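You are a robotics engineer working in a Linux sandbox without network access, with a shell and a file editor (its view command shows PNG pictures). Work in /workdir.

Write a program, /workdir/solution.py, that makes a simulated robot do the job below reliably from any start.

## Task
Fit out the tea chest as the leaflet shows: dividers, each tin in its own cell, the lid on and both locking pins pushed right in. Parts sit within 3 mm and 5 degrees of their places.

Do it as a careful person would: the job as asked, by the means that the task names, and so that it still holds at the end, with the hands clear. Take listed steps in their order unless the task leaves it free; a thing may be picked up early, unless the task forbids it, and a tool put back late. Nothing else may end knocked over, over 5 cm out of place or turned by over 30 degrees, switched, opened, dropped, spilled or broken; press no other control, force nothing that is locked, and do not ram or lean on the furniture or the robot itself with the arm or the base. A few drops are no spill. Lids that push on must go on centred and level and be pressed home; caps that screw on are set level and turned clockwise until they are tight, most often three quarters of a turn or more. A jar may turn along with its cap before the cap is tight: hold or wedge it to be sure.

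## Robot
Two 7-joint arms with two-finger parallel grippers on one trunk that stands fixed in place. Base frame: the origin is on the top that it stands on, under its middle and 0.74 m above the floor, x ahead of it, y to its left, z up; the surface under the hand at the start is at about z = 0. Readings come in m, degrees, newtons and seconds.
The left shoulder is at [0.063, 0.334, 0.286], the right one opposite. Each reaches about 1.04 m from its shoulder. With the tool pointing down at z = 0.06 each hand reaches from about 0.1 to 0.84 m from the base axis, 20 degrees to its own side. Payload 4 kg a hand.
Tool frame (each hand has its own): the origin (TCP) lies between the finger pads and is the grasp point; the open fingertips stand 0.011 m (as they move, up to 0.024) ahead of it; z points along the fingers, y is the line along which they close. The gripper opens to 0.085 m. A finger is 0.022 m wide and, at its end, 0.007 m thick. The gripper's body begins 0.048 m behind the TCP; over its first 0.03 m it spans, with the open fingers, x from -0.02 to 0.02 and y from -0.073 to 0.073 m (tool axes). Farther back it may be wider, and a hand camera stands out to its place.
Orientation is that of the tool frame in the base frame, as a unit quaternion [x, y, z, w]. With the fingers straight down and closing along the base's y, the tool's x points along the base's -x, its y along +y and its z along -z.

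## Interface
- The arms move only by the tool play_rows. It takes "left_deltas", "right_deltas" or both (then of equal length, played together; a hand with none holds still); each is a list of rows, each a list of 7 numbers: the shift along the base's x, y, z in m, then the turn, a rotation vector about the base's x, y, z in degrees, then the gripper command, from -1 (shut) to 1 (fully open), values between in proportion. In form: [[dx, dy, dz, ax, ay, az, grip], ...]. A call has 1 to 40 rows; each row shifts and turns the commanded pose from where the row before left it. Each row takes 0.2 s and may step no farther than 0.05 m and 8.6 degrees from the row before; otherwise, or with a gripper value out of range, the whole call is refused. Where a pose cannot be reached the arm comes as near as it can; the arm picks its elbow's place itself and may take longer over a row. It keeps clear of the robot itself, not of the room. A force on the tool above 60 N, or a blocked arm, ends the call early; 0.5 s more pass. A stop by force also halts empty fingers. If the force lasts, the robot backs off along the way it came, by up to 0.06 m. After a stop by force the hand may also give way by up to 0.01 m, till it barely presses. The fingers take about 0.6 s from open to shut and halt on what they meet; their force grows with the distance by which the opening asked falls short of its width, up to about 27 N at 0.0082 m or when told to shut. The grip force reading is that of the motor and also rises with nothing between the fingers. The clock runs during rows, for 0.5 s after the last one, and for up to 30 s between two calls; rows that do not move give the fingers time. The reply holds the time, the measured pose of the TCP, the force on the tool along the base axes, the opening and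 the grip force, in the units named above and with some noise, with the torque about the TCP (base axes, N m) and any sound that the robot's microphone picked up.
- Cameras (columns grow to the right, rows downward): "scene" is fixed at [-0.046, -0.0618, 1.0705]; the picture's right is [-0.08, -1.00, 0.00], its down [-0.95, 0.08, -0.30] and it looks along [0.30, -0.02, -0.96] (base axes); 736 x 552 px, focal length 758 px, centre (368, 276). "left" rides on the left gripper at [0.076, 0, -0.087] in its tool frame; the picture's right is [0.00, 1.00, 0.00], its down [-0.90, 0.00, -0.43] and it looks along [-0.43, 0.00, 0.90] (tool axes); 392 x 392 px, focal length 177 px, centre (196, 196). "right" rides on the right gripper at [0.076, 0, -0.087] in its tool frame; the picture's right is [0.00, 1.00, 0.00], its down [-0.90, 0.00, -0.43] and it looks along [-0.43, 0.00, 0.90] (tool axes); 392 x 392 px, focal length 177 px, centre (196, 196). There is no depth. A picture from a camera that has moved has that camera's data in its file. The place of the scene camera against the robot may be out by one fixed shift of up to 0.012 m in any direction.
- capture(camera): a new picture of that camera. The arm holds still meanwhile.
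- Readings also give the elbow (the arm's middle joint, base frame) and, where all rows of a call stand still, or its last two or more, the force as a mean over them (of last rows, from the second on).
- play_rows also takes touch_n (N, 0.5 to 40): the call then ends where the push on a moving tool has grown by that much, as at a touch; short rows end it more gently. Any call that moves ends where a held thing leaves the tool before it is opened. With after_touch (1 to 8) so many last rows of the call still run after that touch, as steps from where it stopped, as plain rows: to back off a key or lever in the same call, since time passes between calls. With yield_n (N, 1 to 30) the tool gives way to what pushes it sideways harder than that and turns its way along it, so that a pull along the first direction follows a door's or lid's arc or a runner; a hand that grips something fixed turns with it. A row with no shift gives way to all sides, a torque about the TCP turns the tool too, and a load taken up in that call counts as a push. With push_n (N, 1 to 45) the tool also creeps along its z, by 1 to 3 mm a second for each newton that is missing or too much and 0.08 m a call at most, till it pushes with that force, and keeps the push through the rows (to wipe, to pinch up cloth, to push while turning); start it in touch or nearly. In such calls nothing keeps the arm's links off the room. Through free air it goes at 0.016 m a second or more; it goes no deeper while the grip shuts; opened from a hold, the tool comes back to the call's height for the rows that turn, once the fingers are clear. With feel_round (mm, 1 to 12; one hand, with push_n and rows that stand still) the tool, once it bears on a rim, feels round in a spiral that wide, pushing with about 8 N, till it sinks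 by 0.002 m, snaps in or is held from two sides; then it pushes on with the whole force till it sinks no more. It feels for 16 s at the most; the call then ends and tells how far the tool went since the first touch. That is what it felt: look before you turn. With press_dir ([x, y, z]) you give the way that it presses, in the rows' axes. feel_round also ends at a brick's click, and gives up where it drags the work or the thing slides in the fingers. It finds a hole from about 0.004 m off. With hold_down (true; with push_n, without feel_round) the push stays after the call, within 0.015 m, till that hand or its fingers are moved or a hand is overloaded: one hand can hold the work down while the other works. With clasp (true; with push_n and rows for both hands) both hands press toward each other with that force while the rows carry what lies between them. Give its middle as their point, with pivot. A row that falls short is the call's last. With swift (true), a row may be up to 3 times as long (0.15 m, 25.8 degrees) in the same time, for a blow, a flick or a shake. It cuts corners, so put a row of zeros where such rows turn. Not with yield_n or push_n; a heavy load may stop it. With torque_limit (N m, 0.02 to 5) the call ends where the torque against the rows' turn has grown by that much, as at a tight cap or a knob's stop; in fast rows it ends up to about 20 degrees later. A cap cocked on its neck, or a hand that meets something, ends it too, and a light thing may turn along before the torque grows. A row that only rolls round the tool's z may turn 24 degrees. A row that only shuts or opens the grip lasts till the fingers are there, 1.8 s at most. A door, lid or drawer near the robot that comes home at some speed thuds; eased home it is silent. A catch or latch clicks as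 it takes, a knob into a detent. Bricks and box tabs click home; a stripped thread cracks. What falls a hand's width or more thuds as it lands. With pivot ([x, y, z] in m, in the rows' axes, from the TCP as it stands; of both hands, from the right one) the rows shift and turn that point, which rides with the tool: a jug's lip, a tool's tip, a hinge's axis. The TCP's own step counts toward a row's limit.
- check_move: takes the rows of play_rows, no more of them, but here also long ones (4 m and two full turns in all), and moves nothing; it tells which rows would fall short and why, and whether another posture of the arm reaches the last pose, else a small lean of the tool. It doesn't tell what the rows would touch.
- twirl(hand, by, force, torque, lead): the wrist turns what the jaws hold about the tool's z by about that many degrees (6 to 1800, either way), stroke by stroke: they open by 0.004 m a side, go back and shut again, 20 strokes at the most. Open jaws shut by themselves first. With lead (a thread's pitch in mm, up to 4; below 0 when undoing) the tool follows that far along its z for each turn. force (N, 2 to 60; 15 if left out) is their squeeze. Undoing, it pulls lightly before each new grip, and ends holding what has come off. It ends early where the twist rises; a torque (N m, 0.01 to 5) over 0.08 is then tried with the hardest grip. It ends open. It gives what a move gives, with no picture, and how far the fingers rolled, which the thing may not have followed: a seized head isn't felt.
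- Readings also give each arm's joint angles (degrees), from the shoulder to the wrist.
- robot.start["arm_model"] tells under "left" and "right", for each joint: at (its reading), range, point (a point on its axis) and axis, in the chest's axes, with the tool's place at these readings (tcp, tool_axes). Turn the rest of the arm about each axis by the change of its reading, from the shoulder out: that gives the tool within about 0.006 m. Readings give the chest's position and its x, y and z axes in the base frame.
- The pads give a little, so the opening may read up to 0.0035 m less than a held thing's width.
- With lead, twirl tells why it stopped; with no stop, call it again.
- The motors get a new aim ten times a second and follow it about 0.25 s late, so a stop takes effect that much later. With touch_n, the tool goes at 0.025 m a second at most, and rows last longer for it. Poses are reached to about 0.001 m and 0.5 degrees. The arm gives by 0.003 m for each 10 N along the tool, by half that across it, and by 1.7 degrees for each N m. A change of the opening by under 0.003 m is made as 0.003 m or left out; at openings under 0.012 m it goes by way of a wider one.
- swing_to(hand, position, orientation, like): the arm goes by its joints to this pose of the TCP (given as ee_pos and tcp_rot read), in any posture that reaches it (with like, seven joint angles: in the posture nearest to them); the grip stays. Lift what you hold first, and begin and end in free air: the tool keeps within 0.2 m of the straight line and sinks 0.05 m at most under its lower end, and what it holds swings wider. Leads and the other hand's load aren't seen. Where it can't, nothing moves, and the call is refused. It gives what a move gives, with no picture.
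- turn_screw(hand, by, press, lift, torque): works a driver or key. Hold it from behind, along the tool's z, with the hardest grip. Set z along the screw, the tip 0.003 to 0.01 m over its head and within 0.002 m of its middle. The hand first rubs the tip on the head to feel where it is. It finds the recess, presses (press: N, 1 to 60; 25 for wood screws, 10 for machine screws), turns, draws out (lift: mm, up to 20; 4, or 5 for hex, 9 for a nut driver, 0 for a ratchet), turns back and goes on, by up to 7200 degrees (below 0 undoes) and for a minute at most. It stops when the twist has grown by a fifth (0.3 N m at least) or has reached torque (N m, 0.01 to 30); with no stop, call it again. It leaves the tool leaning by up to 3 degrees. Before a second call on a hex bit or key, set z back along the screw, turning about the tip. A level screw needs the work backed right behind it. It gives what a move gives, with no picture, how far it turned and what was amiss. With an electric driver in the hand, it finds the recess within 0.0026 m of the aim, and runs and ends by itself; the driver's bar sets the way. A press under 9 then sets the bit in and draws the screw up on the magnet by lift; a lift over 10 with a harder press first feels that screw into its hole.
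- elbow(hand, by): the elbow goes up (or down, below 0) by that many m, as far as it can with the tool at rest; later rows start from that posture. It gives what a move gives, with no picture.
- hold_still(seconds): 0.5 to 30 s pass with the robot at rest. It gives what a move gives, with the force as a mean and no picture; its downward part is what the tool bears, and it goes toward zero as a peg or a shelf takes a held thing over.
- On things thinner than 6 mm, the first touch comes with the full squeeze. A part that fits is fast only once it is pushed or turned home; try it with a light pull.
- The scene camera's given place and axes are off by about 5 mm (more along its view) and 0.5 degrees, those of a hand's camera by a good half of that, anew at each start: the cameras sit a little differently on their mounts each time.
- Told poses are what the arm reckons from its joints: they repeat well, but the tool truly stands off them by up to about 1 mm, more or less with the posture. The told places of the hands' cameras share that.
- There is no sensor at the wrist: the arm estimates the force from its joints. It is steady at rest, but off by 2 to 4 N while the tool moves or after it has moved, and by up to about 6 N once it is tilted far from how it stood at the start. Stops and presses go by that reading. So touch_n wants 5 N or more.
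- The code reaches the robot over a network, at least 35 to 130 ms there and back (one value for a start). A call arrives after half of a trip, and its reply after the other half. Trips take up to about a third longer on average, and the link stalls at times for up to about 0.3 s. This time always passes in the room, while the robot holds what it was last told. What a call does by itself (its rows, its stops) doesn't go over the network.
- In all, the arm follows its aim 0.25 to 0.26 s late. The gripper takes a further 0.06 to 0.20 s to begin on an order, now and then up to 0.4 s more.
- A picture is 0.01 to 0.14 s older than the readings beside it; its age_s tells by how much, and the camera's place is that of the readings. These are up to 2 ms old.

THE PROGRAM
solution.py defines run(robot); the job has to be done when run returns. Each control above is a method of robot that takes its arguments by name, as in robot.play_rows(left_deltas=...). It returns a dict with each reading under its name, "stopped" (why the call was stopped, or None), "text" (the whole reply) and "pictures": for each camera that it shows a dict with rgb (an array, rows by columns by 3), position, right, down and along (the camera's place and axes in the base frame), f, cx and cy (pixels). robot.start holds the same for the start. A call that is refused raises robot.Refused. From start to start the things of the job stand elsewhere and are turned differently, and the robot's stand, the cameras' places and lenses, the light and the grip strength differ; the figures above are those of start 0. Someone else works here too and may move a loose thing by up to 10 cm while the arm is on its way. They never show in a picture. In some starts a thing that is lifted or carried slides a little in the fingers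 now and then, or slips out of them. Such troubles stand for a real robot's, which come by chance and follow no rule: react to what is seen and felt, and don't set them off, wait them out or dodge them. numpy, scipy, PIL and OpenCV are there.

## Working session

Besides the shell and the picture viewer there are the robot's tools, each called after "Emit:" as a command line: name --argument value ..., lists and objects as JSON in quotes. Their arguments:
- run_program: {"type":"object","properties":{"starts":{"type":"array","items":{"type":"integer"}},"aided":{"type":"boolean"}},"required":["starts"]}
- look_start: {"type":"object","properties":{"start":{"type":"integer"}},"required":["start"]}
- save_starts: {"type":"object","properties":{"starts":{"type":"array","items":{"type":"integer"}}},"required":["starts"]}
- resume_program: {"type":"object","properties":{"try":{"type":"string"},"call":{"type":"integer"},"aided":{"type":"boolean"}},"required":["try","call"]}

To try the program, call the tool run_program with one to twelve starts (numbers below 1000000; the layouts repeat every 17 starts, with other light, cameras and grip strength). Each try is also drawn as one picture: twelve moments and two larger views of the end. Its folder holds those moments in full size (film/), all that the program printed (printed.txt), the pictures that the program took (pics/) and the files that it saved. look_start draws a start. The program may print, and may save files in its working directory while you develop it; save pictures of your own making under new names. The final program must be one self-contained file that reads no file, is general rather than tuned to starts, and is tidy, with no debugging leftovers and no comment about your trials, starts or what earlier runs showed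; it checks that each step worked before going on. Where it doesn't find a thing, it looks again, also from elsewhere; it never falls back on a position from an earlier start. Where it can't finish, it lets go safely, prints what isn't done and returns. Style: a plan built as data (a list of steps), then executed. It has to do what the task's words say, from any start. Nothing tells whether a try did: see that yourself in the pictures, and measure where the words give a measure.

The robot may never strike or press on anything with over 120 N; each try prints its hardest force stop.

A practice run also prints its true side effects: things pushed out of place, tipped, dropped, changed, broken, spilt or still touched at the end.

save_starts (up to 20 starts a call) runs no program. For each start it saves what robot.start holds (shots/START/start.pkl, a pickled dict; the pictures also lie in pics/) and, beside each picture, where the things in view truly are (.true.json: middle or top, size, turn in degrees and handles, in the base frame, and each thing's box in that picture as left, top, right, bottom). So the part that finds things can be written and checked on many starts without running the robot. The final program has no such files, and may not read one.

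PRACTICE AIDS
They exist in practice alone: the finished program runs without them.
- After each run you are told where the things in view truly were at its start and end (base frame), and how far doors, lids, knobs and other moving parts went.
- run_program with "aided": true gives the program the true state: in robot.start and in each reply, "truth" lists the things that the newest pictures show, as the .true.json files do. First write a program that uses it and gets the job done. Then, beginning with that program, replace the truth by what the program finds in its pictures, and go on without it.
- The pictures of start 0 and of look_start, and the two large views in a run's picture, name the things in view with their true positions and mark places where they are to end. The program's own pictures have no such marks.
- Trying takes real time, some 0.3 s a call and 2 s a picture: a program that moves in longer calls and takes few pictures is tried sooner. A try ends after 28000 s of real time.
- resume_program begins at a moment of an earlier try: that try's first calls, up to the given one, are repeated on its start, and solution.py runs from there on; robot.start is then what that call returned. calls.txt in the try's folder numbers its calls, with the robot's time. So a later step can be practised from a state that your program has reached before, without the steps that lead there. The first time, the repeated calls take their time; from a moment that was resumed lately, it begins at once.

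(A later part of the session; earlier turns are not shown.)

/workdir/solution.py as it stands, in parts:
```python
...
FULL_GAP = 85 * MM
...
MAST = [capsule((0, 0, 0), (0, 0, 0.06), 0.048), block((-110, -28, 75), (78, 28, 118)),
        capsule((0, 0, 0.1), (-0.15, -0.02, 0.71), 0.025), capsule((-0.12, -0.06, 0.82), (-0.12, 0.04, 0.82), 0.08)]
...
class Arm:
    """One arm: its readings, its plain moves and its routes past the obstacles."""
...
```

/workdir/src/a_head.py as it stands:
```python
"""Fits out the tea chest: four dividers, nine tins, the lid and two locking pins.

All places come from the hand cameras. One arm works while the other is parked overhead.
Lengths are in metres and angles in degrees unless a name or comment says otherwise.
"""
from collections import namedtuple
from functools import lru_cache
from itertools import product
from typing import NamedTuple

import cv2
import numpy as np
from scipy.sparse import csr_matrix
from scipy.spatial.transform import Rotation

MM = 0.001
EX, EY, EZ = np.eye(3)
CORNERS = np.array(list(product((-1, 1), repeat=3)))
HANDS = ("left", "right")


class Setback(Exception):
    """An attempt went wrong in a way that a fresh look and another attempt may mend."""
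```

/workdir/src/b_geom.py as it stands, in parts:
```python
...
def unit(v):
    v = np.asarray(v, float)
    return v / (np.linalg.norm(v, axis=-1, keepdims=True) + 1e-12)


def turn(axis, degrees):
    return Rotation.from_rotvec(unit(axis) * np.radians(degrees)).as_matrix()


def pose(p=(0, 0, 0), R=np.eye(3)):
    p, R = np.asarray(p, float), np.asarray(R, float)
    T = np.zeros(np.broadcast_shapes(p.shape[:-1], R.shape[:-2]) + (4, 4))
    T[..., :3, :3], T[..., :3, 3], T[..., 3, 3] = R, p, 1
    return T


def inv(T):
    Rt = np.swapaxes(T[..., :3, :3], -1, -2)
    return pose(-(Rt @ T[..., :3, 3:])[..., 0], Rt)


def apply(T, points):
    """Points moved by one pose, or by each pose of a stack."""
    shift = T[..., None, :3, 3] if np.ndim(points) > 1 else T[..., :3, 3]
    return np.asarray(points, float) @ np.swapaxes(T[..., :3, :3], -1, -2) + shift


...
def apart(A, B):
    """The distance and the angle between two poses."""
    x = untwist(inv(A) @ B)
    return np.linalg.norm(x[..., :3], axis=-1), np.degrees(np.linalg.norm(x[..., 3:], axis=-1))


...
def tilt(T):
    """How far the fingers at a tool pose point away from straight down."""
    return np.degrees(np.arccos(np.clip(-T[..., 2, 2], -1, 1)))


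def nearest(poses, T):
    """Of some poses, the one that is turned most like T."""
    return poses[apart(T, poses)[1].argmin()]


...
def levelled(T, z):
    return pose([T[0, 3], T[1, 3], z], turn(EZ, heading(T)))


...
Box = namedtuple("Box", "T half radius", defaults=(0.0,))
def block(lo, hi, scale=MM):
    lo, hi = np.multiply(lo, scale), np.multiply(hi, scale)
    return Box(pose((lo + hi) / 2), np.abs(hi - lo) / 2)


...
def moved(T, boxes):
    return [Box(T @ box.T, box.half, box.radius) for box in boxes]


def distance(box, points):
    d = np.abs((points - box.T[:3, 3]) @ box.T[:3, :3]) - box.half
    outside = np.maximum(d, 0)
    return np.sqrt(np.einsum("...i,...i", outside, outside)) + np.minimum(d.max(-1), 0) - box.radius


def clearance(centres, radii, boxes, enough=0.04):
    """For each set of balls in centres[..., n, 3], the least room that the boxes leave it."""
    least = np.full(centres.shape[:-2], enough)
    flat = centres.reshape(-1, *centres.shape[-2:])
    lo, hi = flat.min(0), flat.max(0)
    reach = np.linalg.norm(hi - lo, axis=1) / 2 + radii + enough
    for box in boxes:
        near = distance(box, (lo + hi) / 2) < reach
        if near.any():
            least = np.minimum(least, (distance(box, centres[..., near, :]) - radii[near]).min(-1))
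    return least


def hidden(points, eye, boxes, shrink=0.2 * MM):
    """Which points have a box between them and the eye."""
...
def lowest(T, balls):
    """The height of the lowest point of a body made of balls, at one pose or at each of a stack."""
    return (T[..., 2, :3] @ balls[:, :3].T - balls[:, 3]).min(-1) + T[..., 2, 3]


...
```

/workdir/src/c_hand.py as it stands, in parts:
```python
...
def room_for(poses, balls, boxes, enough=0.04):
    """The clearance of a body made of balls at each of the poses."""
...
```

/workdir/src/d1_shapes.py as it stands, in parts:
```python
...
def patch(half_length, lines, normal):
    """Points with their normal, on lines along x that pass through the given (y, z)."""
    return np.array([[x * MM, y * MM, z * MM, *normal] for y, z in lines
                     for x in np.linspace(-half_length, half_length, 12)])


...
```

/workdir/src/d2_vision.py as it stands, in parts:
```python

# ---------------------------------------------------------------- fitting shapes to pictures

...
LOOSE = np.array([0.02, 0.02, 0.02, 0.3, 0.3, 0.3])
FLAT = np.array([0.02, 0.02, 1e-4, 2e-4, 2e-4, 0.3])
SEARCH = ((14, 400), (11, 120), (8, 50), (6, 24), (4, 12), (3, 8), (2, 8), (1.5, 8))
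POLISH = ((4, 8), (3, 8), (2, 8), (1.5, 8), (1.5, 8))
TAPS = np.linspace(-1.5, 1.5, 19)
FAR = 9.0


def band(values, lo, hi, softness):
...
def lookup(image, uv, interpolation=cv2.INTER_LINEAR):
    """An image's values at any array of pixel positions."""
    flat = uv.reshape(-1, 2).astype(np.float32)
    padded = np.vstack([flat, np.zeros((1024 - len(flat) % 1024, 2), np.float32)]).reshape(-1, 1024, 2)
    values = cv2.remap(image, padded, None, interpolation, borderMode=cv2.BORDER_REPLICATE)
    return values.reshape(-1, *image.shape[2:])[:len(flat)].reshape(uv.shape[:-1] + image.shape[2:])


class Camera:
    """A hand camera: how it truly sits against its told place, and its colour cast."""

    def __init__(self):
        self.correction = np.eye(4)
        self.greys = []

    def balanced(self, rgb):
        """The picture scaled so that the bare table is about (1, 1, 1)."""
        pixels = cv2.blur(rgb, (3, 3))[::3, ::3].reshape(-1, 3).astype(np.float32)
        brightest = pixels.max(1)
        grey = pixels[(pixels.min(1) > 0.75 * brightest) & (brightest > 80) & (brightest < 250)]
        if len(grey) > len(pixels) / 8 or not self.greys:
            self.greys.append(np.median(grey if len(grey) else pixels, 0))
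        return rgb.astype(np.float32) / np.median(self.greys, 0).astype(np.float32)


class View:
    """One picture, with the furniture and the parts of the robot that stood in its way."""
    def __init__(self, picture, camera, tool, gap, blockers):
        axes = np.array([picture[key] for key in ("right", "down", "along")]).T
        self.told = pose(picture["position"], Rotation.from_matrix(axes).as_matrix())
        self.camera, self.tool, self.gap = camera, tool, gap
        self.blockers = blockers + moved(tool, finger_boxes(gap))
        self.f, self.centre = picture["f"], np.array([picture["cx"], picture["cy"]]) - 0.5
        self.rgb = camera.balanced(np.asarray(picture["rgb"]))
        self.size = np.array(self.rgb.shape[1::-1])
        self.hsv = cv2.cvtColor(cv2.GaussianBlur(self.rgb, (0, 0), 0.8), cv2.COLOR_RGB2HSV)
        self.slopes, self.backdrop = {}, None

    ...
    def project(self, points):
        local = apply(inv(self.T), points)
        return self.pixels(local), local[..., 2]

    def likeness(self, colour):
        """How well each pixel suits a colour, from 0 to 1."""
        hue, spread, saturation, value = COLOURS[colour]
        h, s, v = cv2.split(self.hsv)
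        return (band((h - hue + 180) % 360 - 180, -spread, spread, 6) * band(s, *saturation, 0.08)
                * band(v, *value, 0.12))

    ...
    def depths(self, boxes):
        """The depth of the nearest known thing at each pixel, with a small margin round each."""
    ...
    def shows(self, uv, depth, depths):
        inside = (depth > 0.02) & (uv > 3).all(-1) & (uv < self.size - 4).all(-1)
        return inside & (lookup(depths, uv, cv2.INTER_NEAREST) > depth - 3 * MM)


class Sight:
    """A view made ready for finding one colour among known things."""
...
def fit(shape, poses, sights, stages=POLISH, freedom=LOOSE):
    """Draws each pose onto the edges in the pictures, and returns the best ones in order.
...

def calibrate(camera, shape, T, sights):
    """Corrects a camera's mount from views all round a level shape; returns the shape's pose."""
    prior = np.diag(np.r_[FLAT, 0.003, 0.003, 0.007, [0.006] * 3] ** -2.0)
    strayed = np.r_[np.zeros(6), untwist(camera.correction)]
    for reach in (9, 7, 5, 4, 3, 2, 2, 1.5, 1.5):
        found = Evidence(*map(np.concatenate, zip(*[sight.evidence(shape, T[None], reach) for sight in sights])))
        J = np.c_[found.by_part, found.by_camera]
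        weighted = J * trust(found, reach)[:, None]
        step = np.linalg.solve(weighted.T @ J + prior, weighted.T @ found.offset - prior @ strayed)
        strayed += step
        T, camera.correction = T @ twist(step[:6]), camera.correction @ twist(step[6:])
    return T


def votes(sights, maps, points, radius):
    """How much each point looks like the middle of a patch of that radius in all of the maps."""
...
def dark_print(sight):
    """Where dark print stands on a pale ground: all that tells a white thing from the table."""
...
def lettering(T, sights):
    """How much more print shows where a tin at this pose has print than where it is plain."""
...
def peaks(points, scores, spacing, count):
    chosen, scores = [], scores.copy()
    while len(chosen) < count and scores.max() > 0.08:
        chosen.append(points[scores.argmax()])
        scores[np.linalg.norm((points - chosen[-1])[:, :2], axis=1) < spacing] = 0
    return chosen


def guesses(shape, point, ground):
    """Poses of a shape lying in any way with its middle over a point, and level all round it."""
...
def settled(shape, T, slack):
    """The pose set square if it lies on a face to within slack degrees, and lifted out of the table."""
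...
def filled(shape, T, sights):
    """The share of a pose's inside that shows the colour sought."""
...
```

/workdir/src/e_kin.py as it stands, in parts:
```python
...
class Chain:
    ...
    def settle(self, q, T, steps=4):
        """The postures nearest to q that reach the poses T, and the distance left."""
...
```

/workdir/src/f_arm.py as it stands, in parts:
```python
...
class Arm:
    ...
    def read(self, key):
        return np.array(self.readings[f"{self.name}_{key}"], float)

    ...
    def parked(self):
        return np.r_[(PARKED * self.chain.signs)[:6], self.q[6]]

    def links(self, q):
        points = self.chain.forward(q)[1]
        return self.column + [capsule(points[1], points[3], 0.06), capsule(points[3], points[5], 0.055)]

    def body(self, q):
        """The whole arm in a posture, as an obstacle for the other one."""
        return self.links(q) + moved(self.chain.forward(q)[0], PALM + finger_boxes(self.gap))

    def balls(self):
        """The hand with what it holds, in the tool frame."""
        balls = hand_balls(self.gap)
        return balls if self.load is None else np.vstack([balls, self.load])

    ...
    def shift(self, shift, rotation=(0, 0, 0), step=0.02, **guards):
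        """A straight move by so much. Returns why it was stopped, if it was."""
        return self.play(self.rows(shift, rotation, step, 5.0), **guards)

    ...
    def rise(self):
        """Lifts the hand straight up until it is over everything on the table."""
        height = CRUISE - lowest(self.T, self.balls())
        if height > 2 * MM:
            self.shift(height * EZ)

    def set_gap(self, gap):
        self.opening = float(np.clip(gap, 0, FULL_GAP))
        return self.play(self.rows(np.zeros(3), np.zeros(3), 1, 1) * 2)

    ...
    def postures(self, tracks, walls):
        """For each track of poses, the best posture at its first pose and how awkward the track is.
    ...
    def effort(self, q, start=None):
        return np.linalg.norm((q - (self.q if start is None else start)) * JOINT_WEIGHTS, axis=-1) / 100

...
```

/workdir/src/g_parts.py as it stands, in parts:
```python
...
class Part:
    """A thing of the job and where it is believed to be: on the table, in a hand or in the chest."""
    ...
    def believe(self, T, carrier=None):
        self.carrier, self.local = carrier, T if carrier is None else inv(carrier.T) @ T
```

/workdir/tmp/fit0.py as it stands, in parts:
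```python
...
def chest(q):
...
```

View /workdir/tmp/a.png

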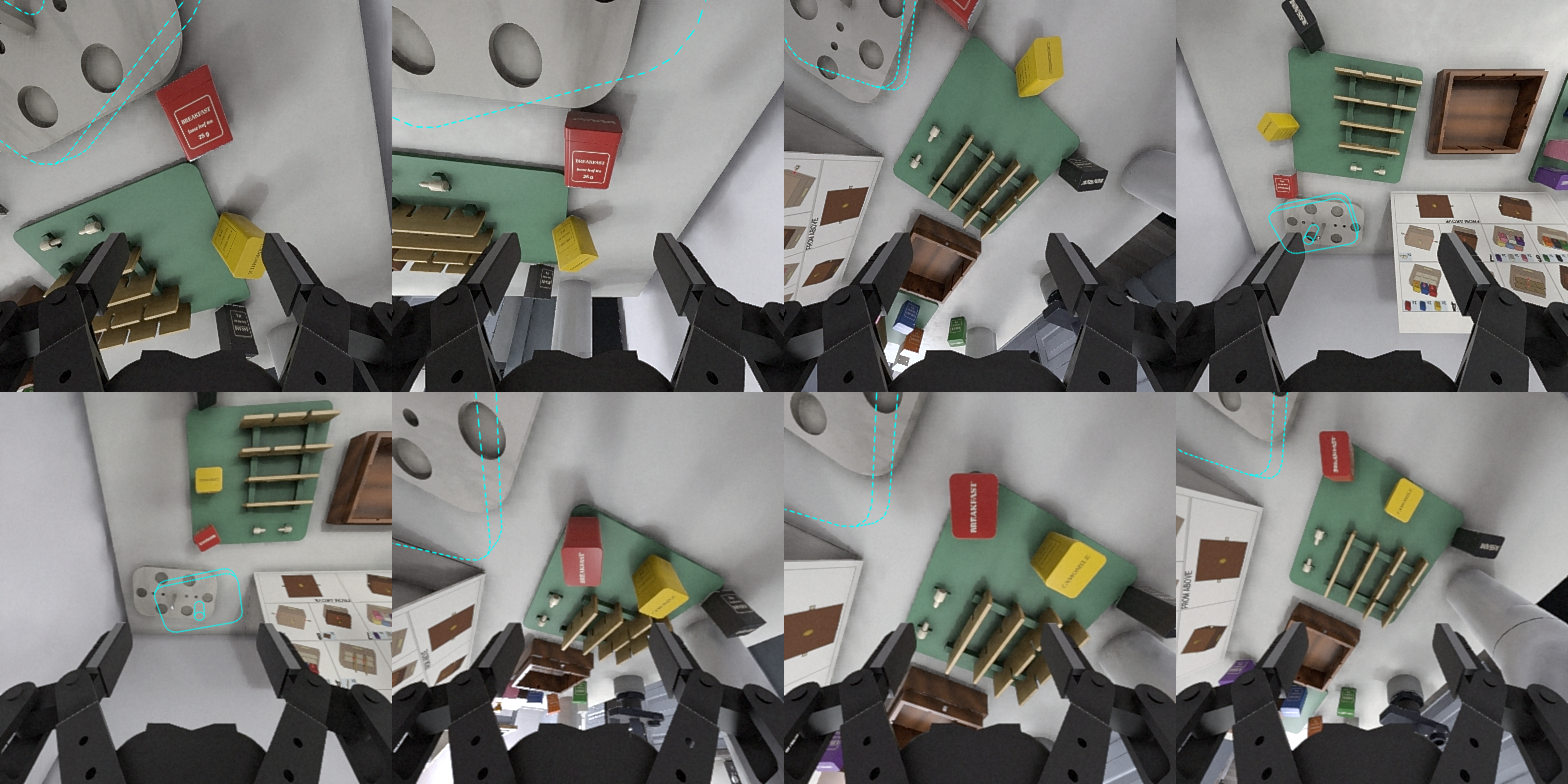

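```bash
cd /workdir && cat > src/h_bench.py <<'EOF'


# ---------------------------------------------------------------- looking at the bench

# What the hands keep out of, in mm from the chest: two walls, the leaflet and the corner with the cruet stand.
FURNITURE = [block((400, -900, -100), (600, 900, 1500)), block((-900, -800, -100), (900, -595, 1500)),
             Box(pose((0.285, 0.03, 0.133), turn(EY, 36)), np.array([0.012, 0.23, 0.175])),
             block((192, -570, 0), (400, -250, 35)), block((235, -480, 0), (335, -335, 90))]
TABLE_EDGES = [block((-1500, -900, -100), (-385, 1500, 0)), block((-1500, 590, -100), (900, 1500, 0))]
WORK_AREA = np.array([(-0.37, -0.57), (0.33, 0.58)])
CLUTTER = block((-2, -2, -1), (2, 2, CLUTTER_TOP), 1)
RACK_BAY = block((-46, -26, -29), (46, 26, -8))
PLATE = patch(14, [(-78.5, z) for z in (16, 19, 22)], -EY)[:, :3] @ turn(EZ, 90)

BEARINGS = np.array([EZ] + [turn(EZ, azimuth) @ turn(EY, slant) @ EZ for slant in (18, 35, 50, 65)
                            for azimuth in range(0, 360, 30)])
SPOTS = np.array([(0, -0.25), (0.4, -0.2), (-0.4, -0.2), (0, -0.55), (0, 0.05)])
SPOT_COSTS = np.array([0, 0.3, 0.3, 0.3, 0.3])


def aimed(z):
    return Rotation.align_vectors([z], [EZ])[0].as_matrix()


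CAMERA_TURNS = np.array([[[aimed(-bearing) @ turn(EZ, roll) @ aimed([*spot, 1]).T for roll in range(0, 360, 30)]
                          for spot in SPOTS] for bearing in BEARINGS])


def degrees_from(direction):
    return np.degrees(np.arccos(np.clip(BEARINGS @ unit(direction), -1, 1)))


def unlike(views, point):
    """A cost for each bearing that is close to one of these views."""
    return sum((np.maximum(0, 48 - degrees_from(view.bearing(point))) / 8 for view in views), np.zeros(len(BEARINGS)))


def grid(lo, hi, step):
    x, y = np.meshgrid(*(np.arange(a, b, step) for a, b in zip(lo, hi)))
    return np.c_[x.ravel(), y.ravel(), np.zeros(x.size)]


class Bench:
    """The arms, their cameras and what they have seen."""

    def __init__(self, robot):
        self.robot = robot
        readings = {key: value for key, value in robot.start.items() if key.startswith(HANDS)}
        self.arms = [Arm(robot, name, readings) for name in HANDS]
        self.cameras = {arm: Camera(inv(arm.T) @ told_pose(robot.start["pictures"][arm.name])) for arm in self.arms}
        self.chest = Part(Step("chest", THE_CHEST, "walnut", np.eye(4)))
        self.parts = [Part(step) for step in PLAN]
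        self.lid = next(part for part in self.parts if part.kind is THE_LID)
        self.furniture = [block((450, -900, 0), (900, 900, 280))]
        self.backdrop, self.fixtures = [], []
        self.area = np.array([(0.0, -0.6), (0.6, 0.6)])
        self.bare = np.zeros((0, 3))
        self.surveys = 0

    def other(self, arm):
        return self.arms[1 - self.arms.index(arm)]

    def by_distance(self, point):
        return sorted(self.arms, key=lambda arm: abs(arm.chain.shoulder[1] - point[1]))

    def things(self, *left_out):
        return [box for part in [self.chest, *self.parts] if part not in left_out for box in part.boxes]

    def walls(self, arm, parked=False):
        """All that an arm's links must miss; the other arm counts as it stands, or as parked."""
        other = self.other(arm)
        return self.furniture + MAST + other.body(other.parked if parked else other.q)

    # ---- getting about

    def travel(self, arm, q):
        held = [part for part in self.parts if part.carrier is arm]
        return arm.travel(q, self.walls(arm), self.things(*held) + [CLUTTER])

    def park(self, arm):
        if np.abs(arm.q - arm.parked).max() < 8:
            return
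        arm.rise()
        for _ in range(3):
            if self.travel(arm, arm.parked):
                return
            arm.shift(0.05 * unit(EZ - arm.T[:3, 2]))
        raise Setback(f"the {arm.name} arm finds no way out")

    def capture(self, arm):
        picture = self.robot.capture(camera=arm.name)["pictures"][arm.name]
        other = self.other(arm)
        blockers = self.backdrop + MAST + other.body(other.q) + arm.links(arm.q)
        return View(picture, self.cameras[arm], arm.T, arm.gap, blockers)

    def look(self, arm, point, reach, costs, subject=None, spot_costs=SPOT_COSTS):
        """Pictures a point from about so far, along the cheapest clear bearing. None if the arm cannot."""
        if arm.opening < FULL_GAP:
            arm.rise()
            arm.set_gap(FULL_GAP)
        walls, things = self.walls(arm), self.things(subject)
        eyes = point + np.multiply.outer(reach * np.array([1, 1.3]), BEARINGS)
        marks = point + np.vstack([np.zeros(3), CORNERS[1::2] * 12 * MM])
        marks = np.broadcast_to(marks[:, None, None], (len(marks), *eyes.shape))
        costs = costs + 5 * hidden(marks, eyes, walls + arm.column + things).mean(0) + np.array([[0], [0.8]])
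        poses = pose(eyes[:, :, None, None], CAMERA_TURNS) @ inv(self.cameras[arm].mount)
        costs = (costs[..., None, None] + spot_costs[:, None]).repeat(poses.shape[3], -1).ravel()
        poses = poses.reshape(-1, 4, 4)
        costs = costs + tilt(poses) / 45 + apart(arm.T, poses)[1] / 250
        costs[lowest(poses, arm.balls()[::4]) < CRUISE] = np.inf
        order = np.argsort(costs)[:np.isfinite(costs).sum()]
        for batch in np.array_split(order, 1 + len(order) // 250)[:8]:
            q, awkward = arm.postures(poses[batch, None], walls)
            total = costs[batch] + awkward + arm.effort(q)
            clear = (i for i in np.argsort(total)[:np.isfinite(total).sum()]
                     if room_for(poses[batch[i]], arm.balls(), walls + things + arm.column) > 0.018)
            for i in islice(clear, 4):
                if self.travel(arm, arm.chain.settle(q[i], poses[batch[i]])[0]):
                    return self.capture(arm)
        return None

    def look_with_either(self, arms, point, reach, costs, subject=None):
        for arm in arms:
            self.park(self.other(arm))
            view = self.look(arm, point, reach, costs, subject)
            if view:
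                return view
        raise Setback("neither camera can get a view")

    # ---- telling things in pictures

    def sights(self, part, views):
        inside = [other for other in self.parts if other.carrier is part and other is not self.lid]
        things = self.things(part, *inside) + [box for other in inside for box in other.boxes]
        return [Sight(view, part.colour, things) for view in views]

    def seeds(self, part, sights, area, count):
        """The likeliest places of a part's middle, each with the height of what it would lie on."""
        girth = part.shape.girth
        ground = grid(*area, np.clip(0.6 * girth, 4 * MM, 15 * MM))
        if part is not self.chest:
            tops = [Box(holder.T, np.array([0.1, 0.115, 1])) for holder in (self.chest, self.lid) if holder.boxes]
            ground = np.vstack([ground, ground[least_distance(tops, ground) < 0] + 0.052 * EZ])
        points = np.vstack([ground + height * EZ for height in part.kind.heights])
        free = least_distance(self.things(part) + self.backdrop + MAST, points) > min(0.7 * girth, 0.012)
        points = np.c_[points, np.tile(ground[:, 2], len(part.kind.heights))][free]
        if part.colour == "white":
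            scores = votes(sights, [dark_print(sight) for sight in sights], points[:, :3], 0.6 * girth)
        else:
            scores = votes(sights, [sight.likeness for sight in sights], points[:, :3], girth)
        return peaks(points, scores, max(1.7 * girth, 0.02), count)

    def merit(self, part, found, sights):
        """How well a fit is borne out by its edges, its colour and its print."""
        merit = found.support * np.sqrt(filled(part.shape, found.T, sights))
        if part.kind is TEA_TIN:
            merit *= min(1.0, (0.25 if part.colour == "white" else 0.6) + 2 * abs(lettering(found.T, sights)))
        return merit

    def refine(self, part, poses, sights):
        """The best fit that grows from some poses, or None if it is another part or clashes with one."""
        shape, kind = part.shape, part.kind
        freedom = FLAT if part is self.chest else ROLL_FREE if kind is LOCKING_PIN else LOOSE
        stages = SEARCH[2:] if kind is LOCKING_PIN else SEARCH
        first = fit(shape, poses, sights, stages, freedom)[0]
        poses = first.T @ kind.lookalikes
        found = max(first, fit(shape, poses, sights, SEARCH[2:], freedom)[0], key=weight)
        if kind.rival and weight(fit(kind.rival, poses, sights, SEARCH[2:], freedom)[0]) > weight(found):
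            return None
        T = found.T
        if kind is TEA_TIN and lettering(T, sights) + 0.1 * T[2, 2] < 0:
            T = T @ pose(R=turn(EX, 180))
        core = apply(T, shape.middle + np.outer([-1, 0, 1], EX) * shape.girth)
        if least_distance(self.things(part), core).min() < -1 * MM:
            return None
        return found._replace(T=settled(shape, T, 14 if kind is LOCKING_PIN else 4))

    def recognise(self, part, views, area, count, least):
        """Seeks a part in an area of the table. Its pose, or None if nothing has the least merit."""
        sights = self.sights(part, views)
        starts = [guesses(part.shape, seed, seed[3]) for seed in self.seeds(part, sights, area, count)]
        if part.boxes:
            starts.insert(0, np.vstack([part.T[None], guesses(part.shape, part.middle, 0.0)]))
        best = None
        for poses in starts:
            found = self.refine(part, poses, sights)
            merit = self.merit(part, found, sights) if found else 0
            if merit > least:
                best, least = found.T, merit
            if best is not None and least > SURE:
                break
        return best

    def around(self, part):
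        return np.clip(part.middle[:2] + [[-0.15], [0.15]], *self.area)

    def track(self, part, views, stages=POLISH):
        """Fits a part where it is believed to be. Returns the fit and its merit."""
        sights = self.sights(part, views)
        freedom = FLAT if part is self.chest else ROLL_FREE if part.kind is LOCKING_PIN else LOOSE
        found = fit(part.shape, part.T, sights, stages, freedom)[0]
        return found, self.merit(part, found, sights)

    # ---- the chest

    def find_chest(self):
        """Finds the chest from high up, and with it the furniture."""
        for arm in self.arms:
            x, _, z = arm.T[:3, 3]
            arm.shift(max(0, 0.36 - z) * EZ, step=0.04)
            arm.shift(min(0, 0.4 - x) * EX, step=0.04)
        views = [self.capture(arm) for arm in self.arms]
        for y in (0, 0.15, -0.15, 0.35, -0.35):
            point = np.array([0.27, y, 0.03])
            views = views[-3:] + [self.look_with_either(self.by_distance(point), point, 0.42, degrees_from(EZ) / 10)]
            T = self.recognise(self.chest, views, self.area, 4, 0.2)
            if T is not None:
                break
        else:
            raise Setback("the chest is nowhere to be seen")
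        self.chest.believe(levelled(nearest(T @ CHEST.symmetries, np.eye(4)), 0))
        origin = pose(self.chest.T[:3, 3])
        self.furniture, self.area = moved(origin, FURNITURE), WORK_AREA + origin[:2, 3]
        feet = [Box(pose(arm.chain.shoulder * (1, 1, 0)), np.array([0.06, 0.06, 0.004])) for arm in self.arms]
        self.backdrop = self.furniture + moved(origin, TABLE_EDGES) + feet

    def calibrate(self, arm):
        """Learns how a camera sits on its hand from views all round the chest, and finds the chest's front."""
        views = []
        for i, azimuth in enumerate(range(0, 360, 45)):
            bearing = turn(EZ, arm.side * azimuth) @ turn(EY, (18, 40)[i % 2]) @ EZ
            spot_costs = 2.0 * (np.arange(len(SPOTS)) != (1, 0, 2, 3)[i % 4])
            view = self.look(arm, self.chest.middle, 0.21, degrees_from(bearing) / 12, self.chest, spot_costs)
            views += [view] if view else []
        self.follow_chest(views[-2:])
        sights = [sight for sight in self.sights(self.chest, views)
                  if fit(CHEST, self.chest.T, [sight], SEARCH[2:], FLAT)[0].support > 0.2]
        if len(sights) < 3:
            raise Setback("the chest was not seen often enough")
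        ways = levelled(calibrate(self.cameras[arm], CHEST, self.chest.T, sights), 0) @ CHEST.symmetries
        brass = [colour_share("brass", apply(T, PLATE), -T[:3, 0], views) for T in ways]
        self.chest.believe(ways[int(brass[1] > brass[0] + 0.4)])

    def follow_chest(self, views):
        """Brings the chest's place up to date, by its lid once that is on. False if it isn't seen."""
        part = self.lid if self.lid.carrier is self.chest else self.chest
        sights = self.sights(part, views)
        found = fit(part.shape, part.T, sights, SEARCH[3:], FLAT)[0]
        if found.seen < 150:
            return False
        if found.support < 0.22:
            poses = pose(grid(*self.around(part), 0.025)) @ levelled(part.T, part.T[2, 3])
            poses[:, :2, 3] -= part.T[:2, 3]
            poses = poses[:, None] @ pose(R=[turn(EZ, yaw) for yaw in range(-45, 46, 15)])
            bare = [Sight(view, part.colour, [box for other in self.parts if other.carrier is not self.chest
                                              for box in other.boxes]) for view in views]
            found = fit(part.shape, poses, bare, SEARCH, FLAT)[0]
            if found.support < 0.2:
                return False
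        self.chest.believe(levelled(found.T if part is self.chest else found.T @ inv(part.local), 0))
        return True

    # ---- the loose parts

    def survey(self, calibrating=False):
        """Looks over the whole table, each time from other places, and seeks every loose part anew."""
        (x0, y0), (x1, y1) = self.area
        bearing = turn(EZ, 130 * self.surveys) @ turn(EY, 25 * bool(self.surveys)) @ EZ
        self.surveys += 1
        views = []
        for arm in self.arms:
            self.park(self.other(arm))
            if calibrating:
                self.calibrate(arm)
            for along, out in ((0.65, 0.2), (0.65, 0.62), (0.45, 0.75), (0.25, 0.62), (0.25, 0.2)):
                point = np.array([x0 + along * (x1 - x0), (y0 + y1 + arm.side * out * (y1 - y0)) / 2, 0.03])
                views.append(self.look(arm, point, 0.31, degrees_from(bearing) / 15))
        views = [view for view in views if view]
        self.follow_chest(views)
        loose = [part for part in self.parts if part.carrier is None]
        for part in loose:
            part.believe(None)
        for part in sorted(loose, key=lambda part: (part.colour in ("white", "ivory"), -part.shape.girth)):
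            part.believe(self.recognise(part, views, self.area, 7, 0.13))
        if calibrating:
            self.fixtures = [box for part in loose if part.kind.rival and part.boxes for box in moved(part.T, [RACK_BAY])]
        self.bare = self.bare_spots(views)

    def bare_spots(self, views):
        """Points with nothing but bare table for 5 cm all round."""
        points = grid(*self.area, 0.02)
        rings = points[:, None] + np.array([turn(EZ, 40 * i) @ EX * 0.05 * (1 - i % 3 / 3) for i in range(27)])
        total, count = np.zeros(rings.shape[:2]), np.zeros(rings.shape[:2])
        for view in views:
            uv, depth = view.project(rings.reshape(-1, 3))
            shown = view.shows(uv, depth, view.depths(self.things())).reshape(total.shape)
            total += shown * (lookup(view.hsv, uv)[:, 1].reshape(total.shape) < 0.17)
            count += shown
        return points[(total > 0.6 * count).all(1)]

    def locate(self, part):
        """Looks at a part from near by, until views from different sides agree. Returns those views."""
        views = []
        for _ in range(10):
            if not part.boxes:
                self.survey()
                views = []
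                if not part.boxes:
                    raise Setback("it is nowhere to be seen")
            middle = part.middle
            costs = unlike(views, middle)
            if part.kind is TEA_TIN and len(views) > 1:
                costs += np.minimum(*(degrees_from(s * part.T[:3, 2]) for s in (1, -1))) / 20
            reach = 0.15 + 0.7 * np.abs(part.shape.hull[:, :2]).max() + 0.02 * (part.kind is TEA_TIN)
            views = views[-2:] + [self.look_with_either(self.by_distance(middle), middle, reach, costs, part)]
            if len(views) < 2:
                continue
            T = self.recognise(part, views, self.around(part), 4, 0.15)
            if T is None:
                if len(views) > 2:
                    part.believe(None)
                continue
            part.believe(T)
            views = [view for view in views if self.bears_out(view, part)] if self.bears_out(views[-1], part) else []
            sure = part.kind is not TEA_TIN or lettering(T, self.sights(part, views)) > 0.12 or len(views) > 2
            if len(views) > 1 and sure and np.linalg.norm(part.middle - middle) < 0.04:
                self.refresh(part, views)
                return views
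        raise Setback("no two views of it agree")

    def bears_out(self, view, part):
        found, merit = self.track(part, [view], POLISH[2:])
        return merit > 0.09 and np.linalg.norm(found.T[:3, 3] - part.T[:3, 3]) < 6 * MM

    def refresh(self, subject, views):
        """Checks that the neighbours of a part still are where they were."""
        for part in self.parts:
            if part is subject or part.carrier or not part.boxes or np.linalg.norm(part.middle - subject.middle) > 0.2:
                continue
            found, merit = self.track(part, views)
            if merit < 0.13 and found.seen > 100:
                T = self.recognise(part, views, self.around(part), 3, 0.17)
                part.believe(part.T if T is None else T)
EOF
python3 - <<'EOF'
p='/workdir/src/d2_vision.py'; s=open(p).read()
s=s.replace('''    def __init__(self):
        self.correction = np.eye(4)
''','''    def __init__(self, mount):
        self.mount, self.correction = mount, np.eye(4)
''')
s=s.replace('''        axes = np.array([picture[key] for key in ("right", "down", "along")]).T
        self.told = pose(picture["position"], Rotation.from_matrix(axes).as_matrix())
        self.camera, self.tool, self.gap = camera, tool, gap
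''','''        self.told, self.camera, self.tool, self.gap = told_pose(picture), camera, tool, gap
''')
s=s.replace('''class Camera:''','''def told_pose(picture):
    axes = np.array([picture[key] for key in ("right", "down", "along")]).T
    return pose(picture["position"], Rotation.from_matrix(axes).as_matrix())


class Camera:''')
s=s.replace('''FLAT = np''','''ROLL_FREE = np.array([0.02, 0.02, 0.02, 1e-3, 0.05, 0.3])
FLAT = np''').replace('ROLL_FREE','ON_ITS_SIDE')
s=s.replace('FAR = 9.0\n','FAR = 9.0\nSURE = 0.3\n')
s=s.replace('''def calibrate(camera''','''def weight(found):
    """The length of edge that speaks for a fit, less what would be matched by chance."""
    return (found.support - 0.15) * found.seen


def calibrate(camera''')
s+='''

def colour_share(colour, points, normal, views):
    """The share of some points on a flat face that shows a colour, over the views that face it."""
    shares = [lookup(view.likeness(colour), view.project(points)[0]).mean()
              for view in views if view.bearing(points[0]) @ normal > 0.3]
    return np.mean(shares) if shares else 0.0
'''
open(p,'w').write(s)
p='/workdir/src/h_bench.py'; s=open(p).read(); s=s.replace('ROLL_FREE','ON_ITS_SIDE').replace('@ turn(EZ, 90)\n\nBEARINGS','@ turn(EZ, 90)\n\nBEARINGS'); open(p,'w').write(s)
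p='/workdir/src/b_geom.py'; s=open(p).read()
s=s.replace('''def clearance(''','''def least_distance(boxes, points):
    least = np.full(len(points), np.inf)
    for box in boxes:
        np.minimum(least, distance(box, points), out=least)
    return least


def clearance(''')
open(p,'w').write(s)
p='/workdir/src/a_head.py'; s=open(p).read(); s=s.replace('import product','import islice, product'); open(p,'w').write(s)
EOF
python3 -c "
import glob
for f in sorted(glob.glob('/workdir/src/[a-h]*.py')): exec(compile(open(f).read(),f,'exec'))
print(PLATE[:2], len(TIN_GRIPS), CAMERA_TURNS.shape)"
```

```text
[[-0.0785      0.014       0.016     ]
 [-0.0785      0.01145455  0.016     ]] 368 (49, 5, 12, 3, 3)
```

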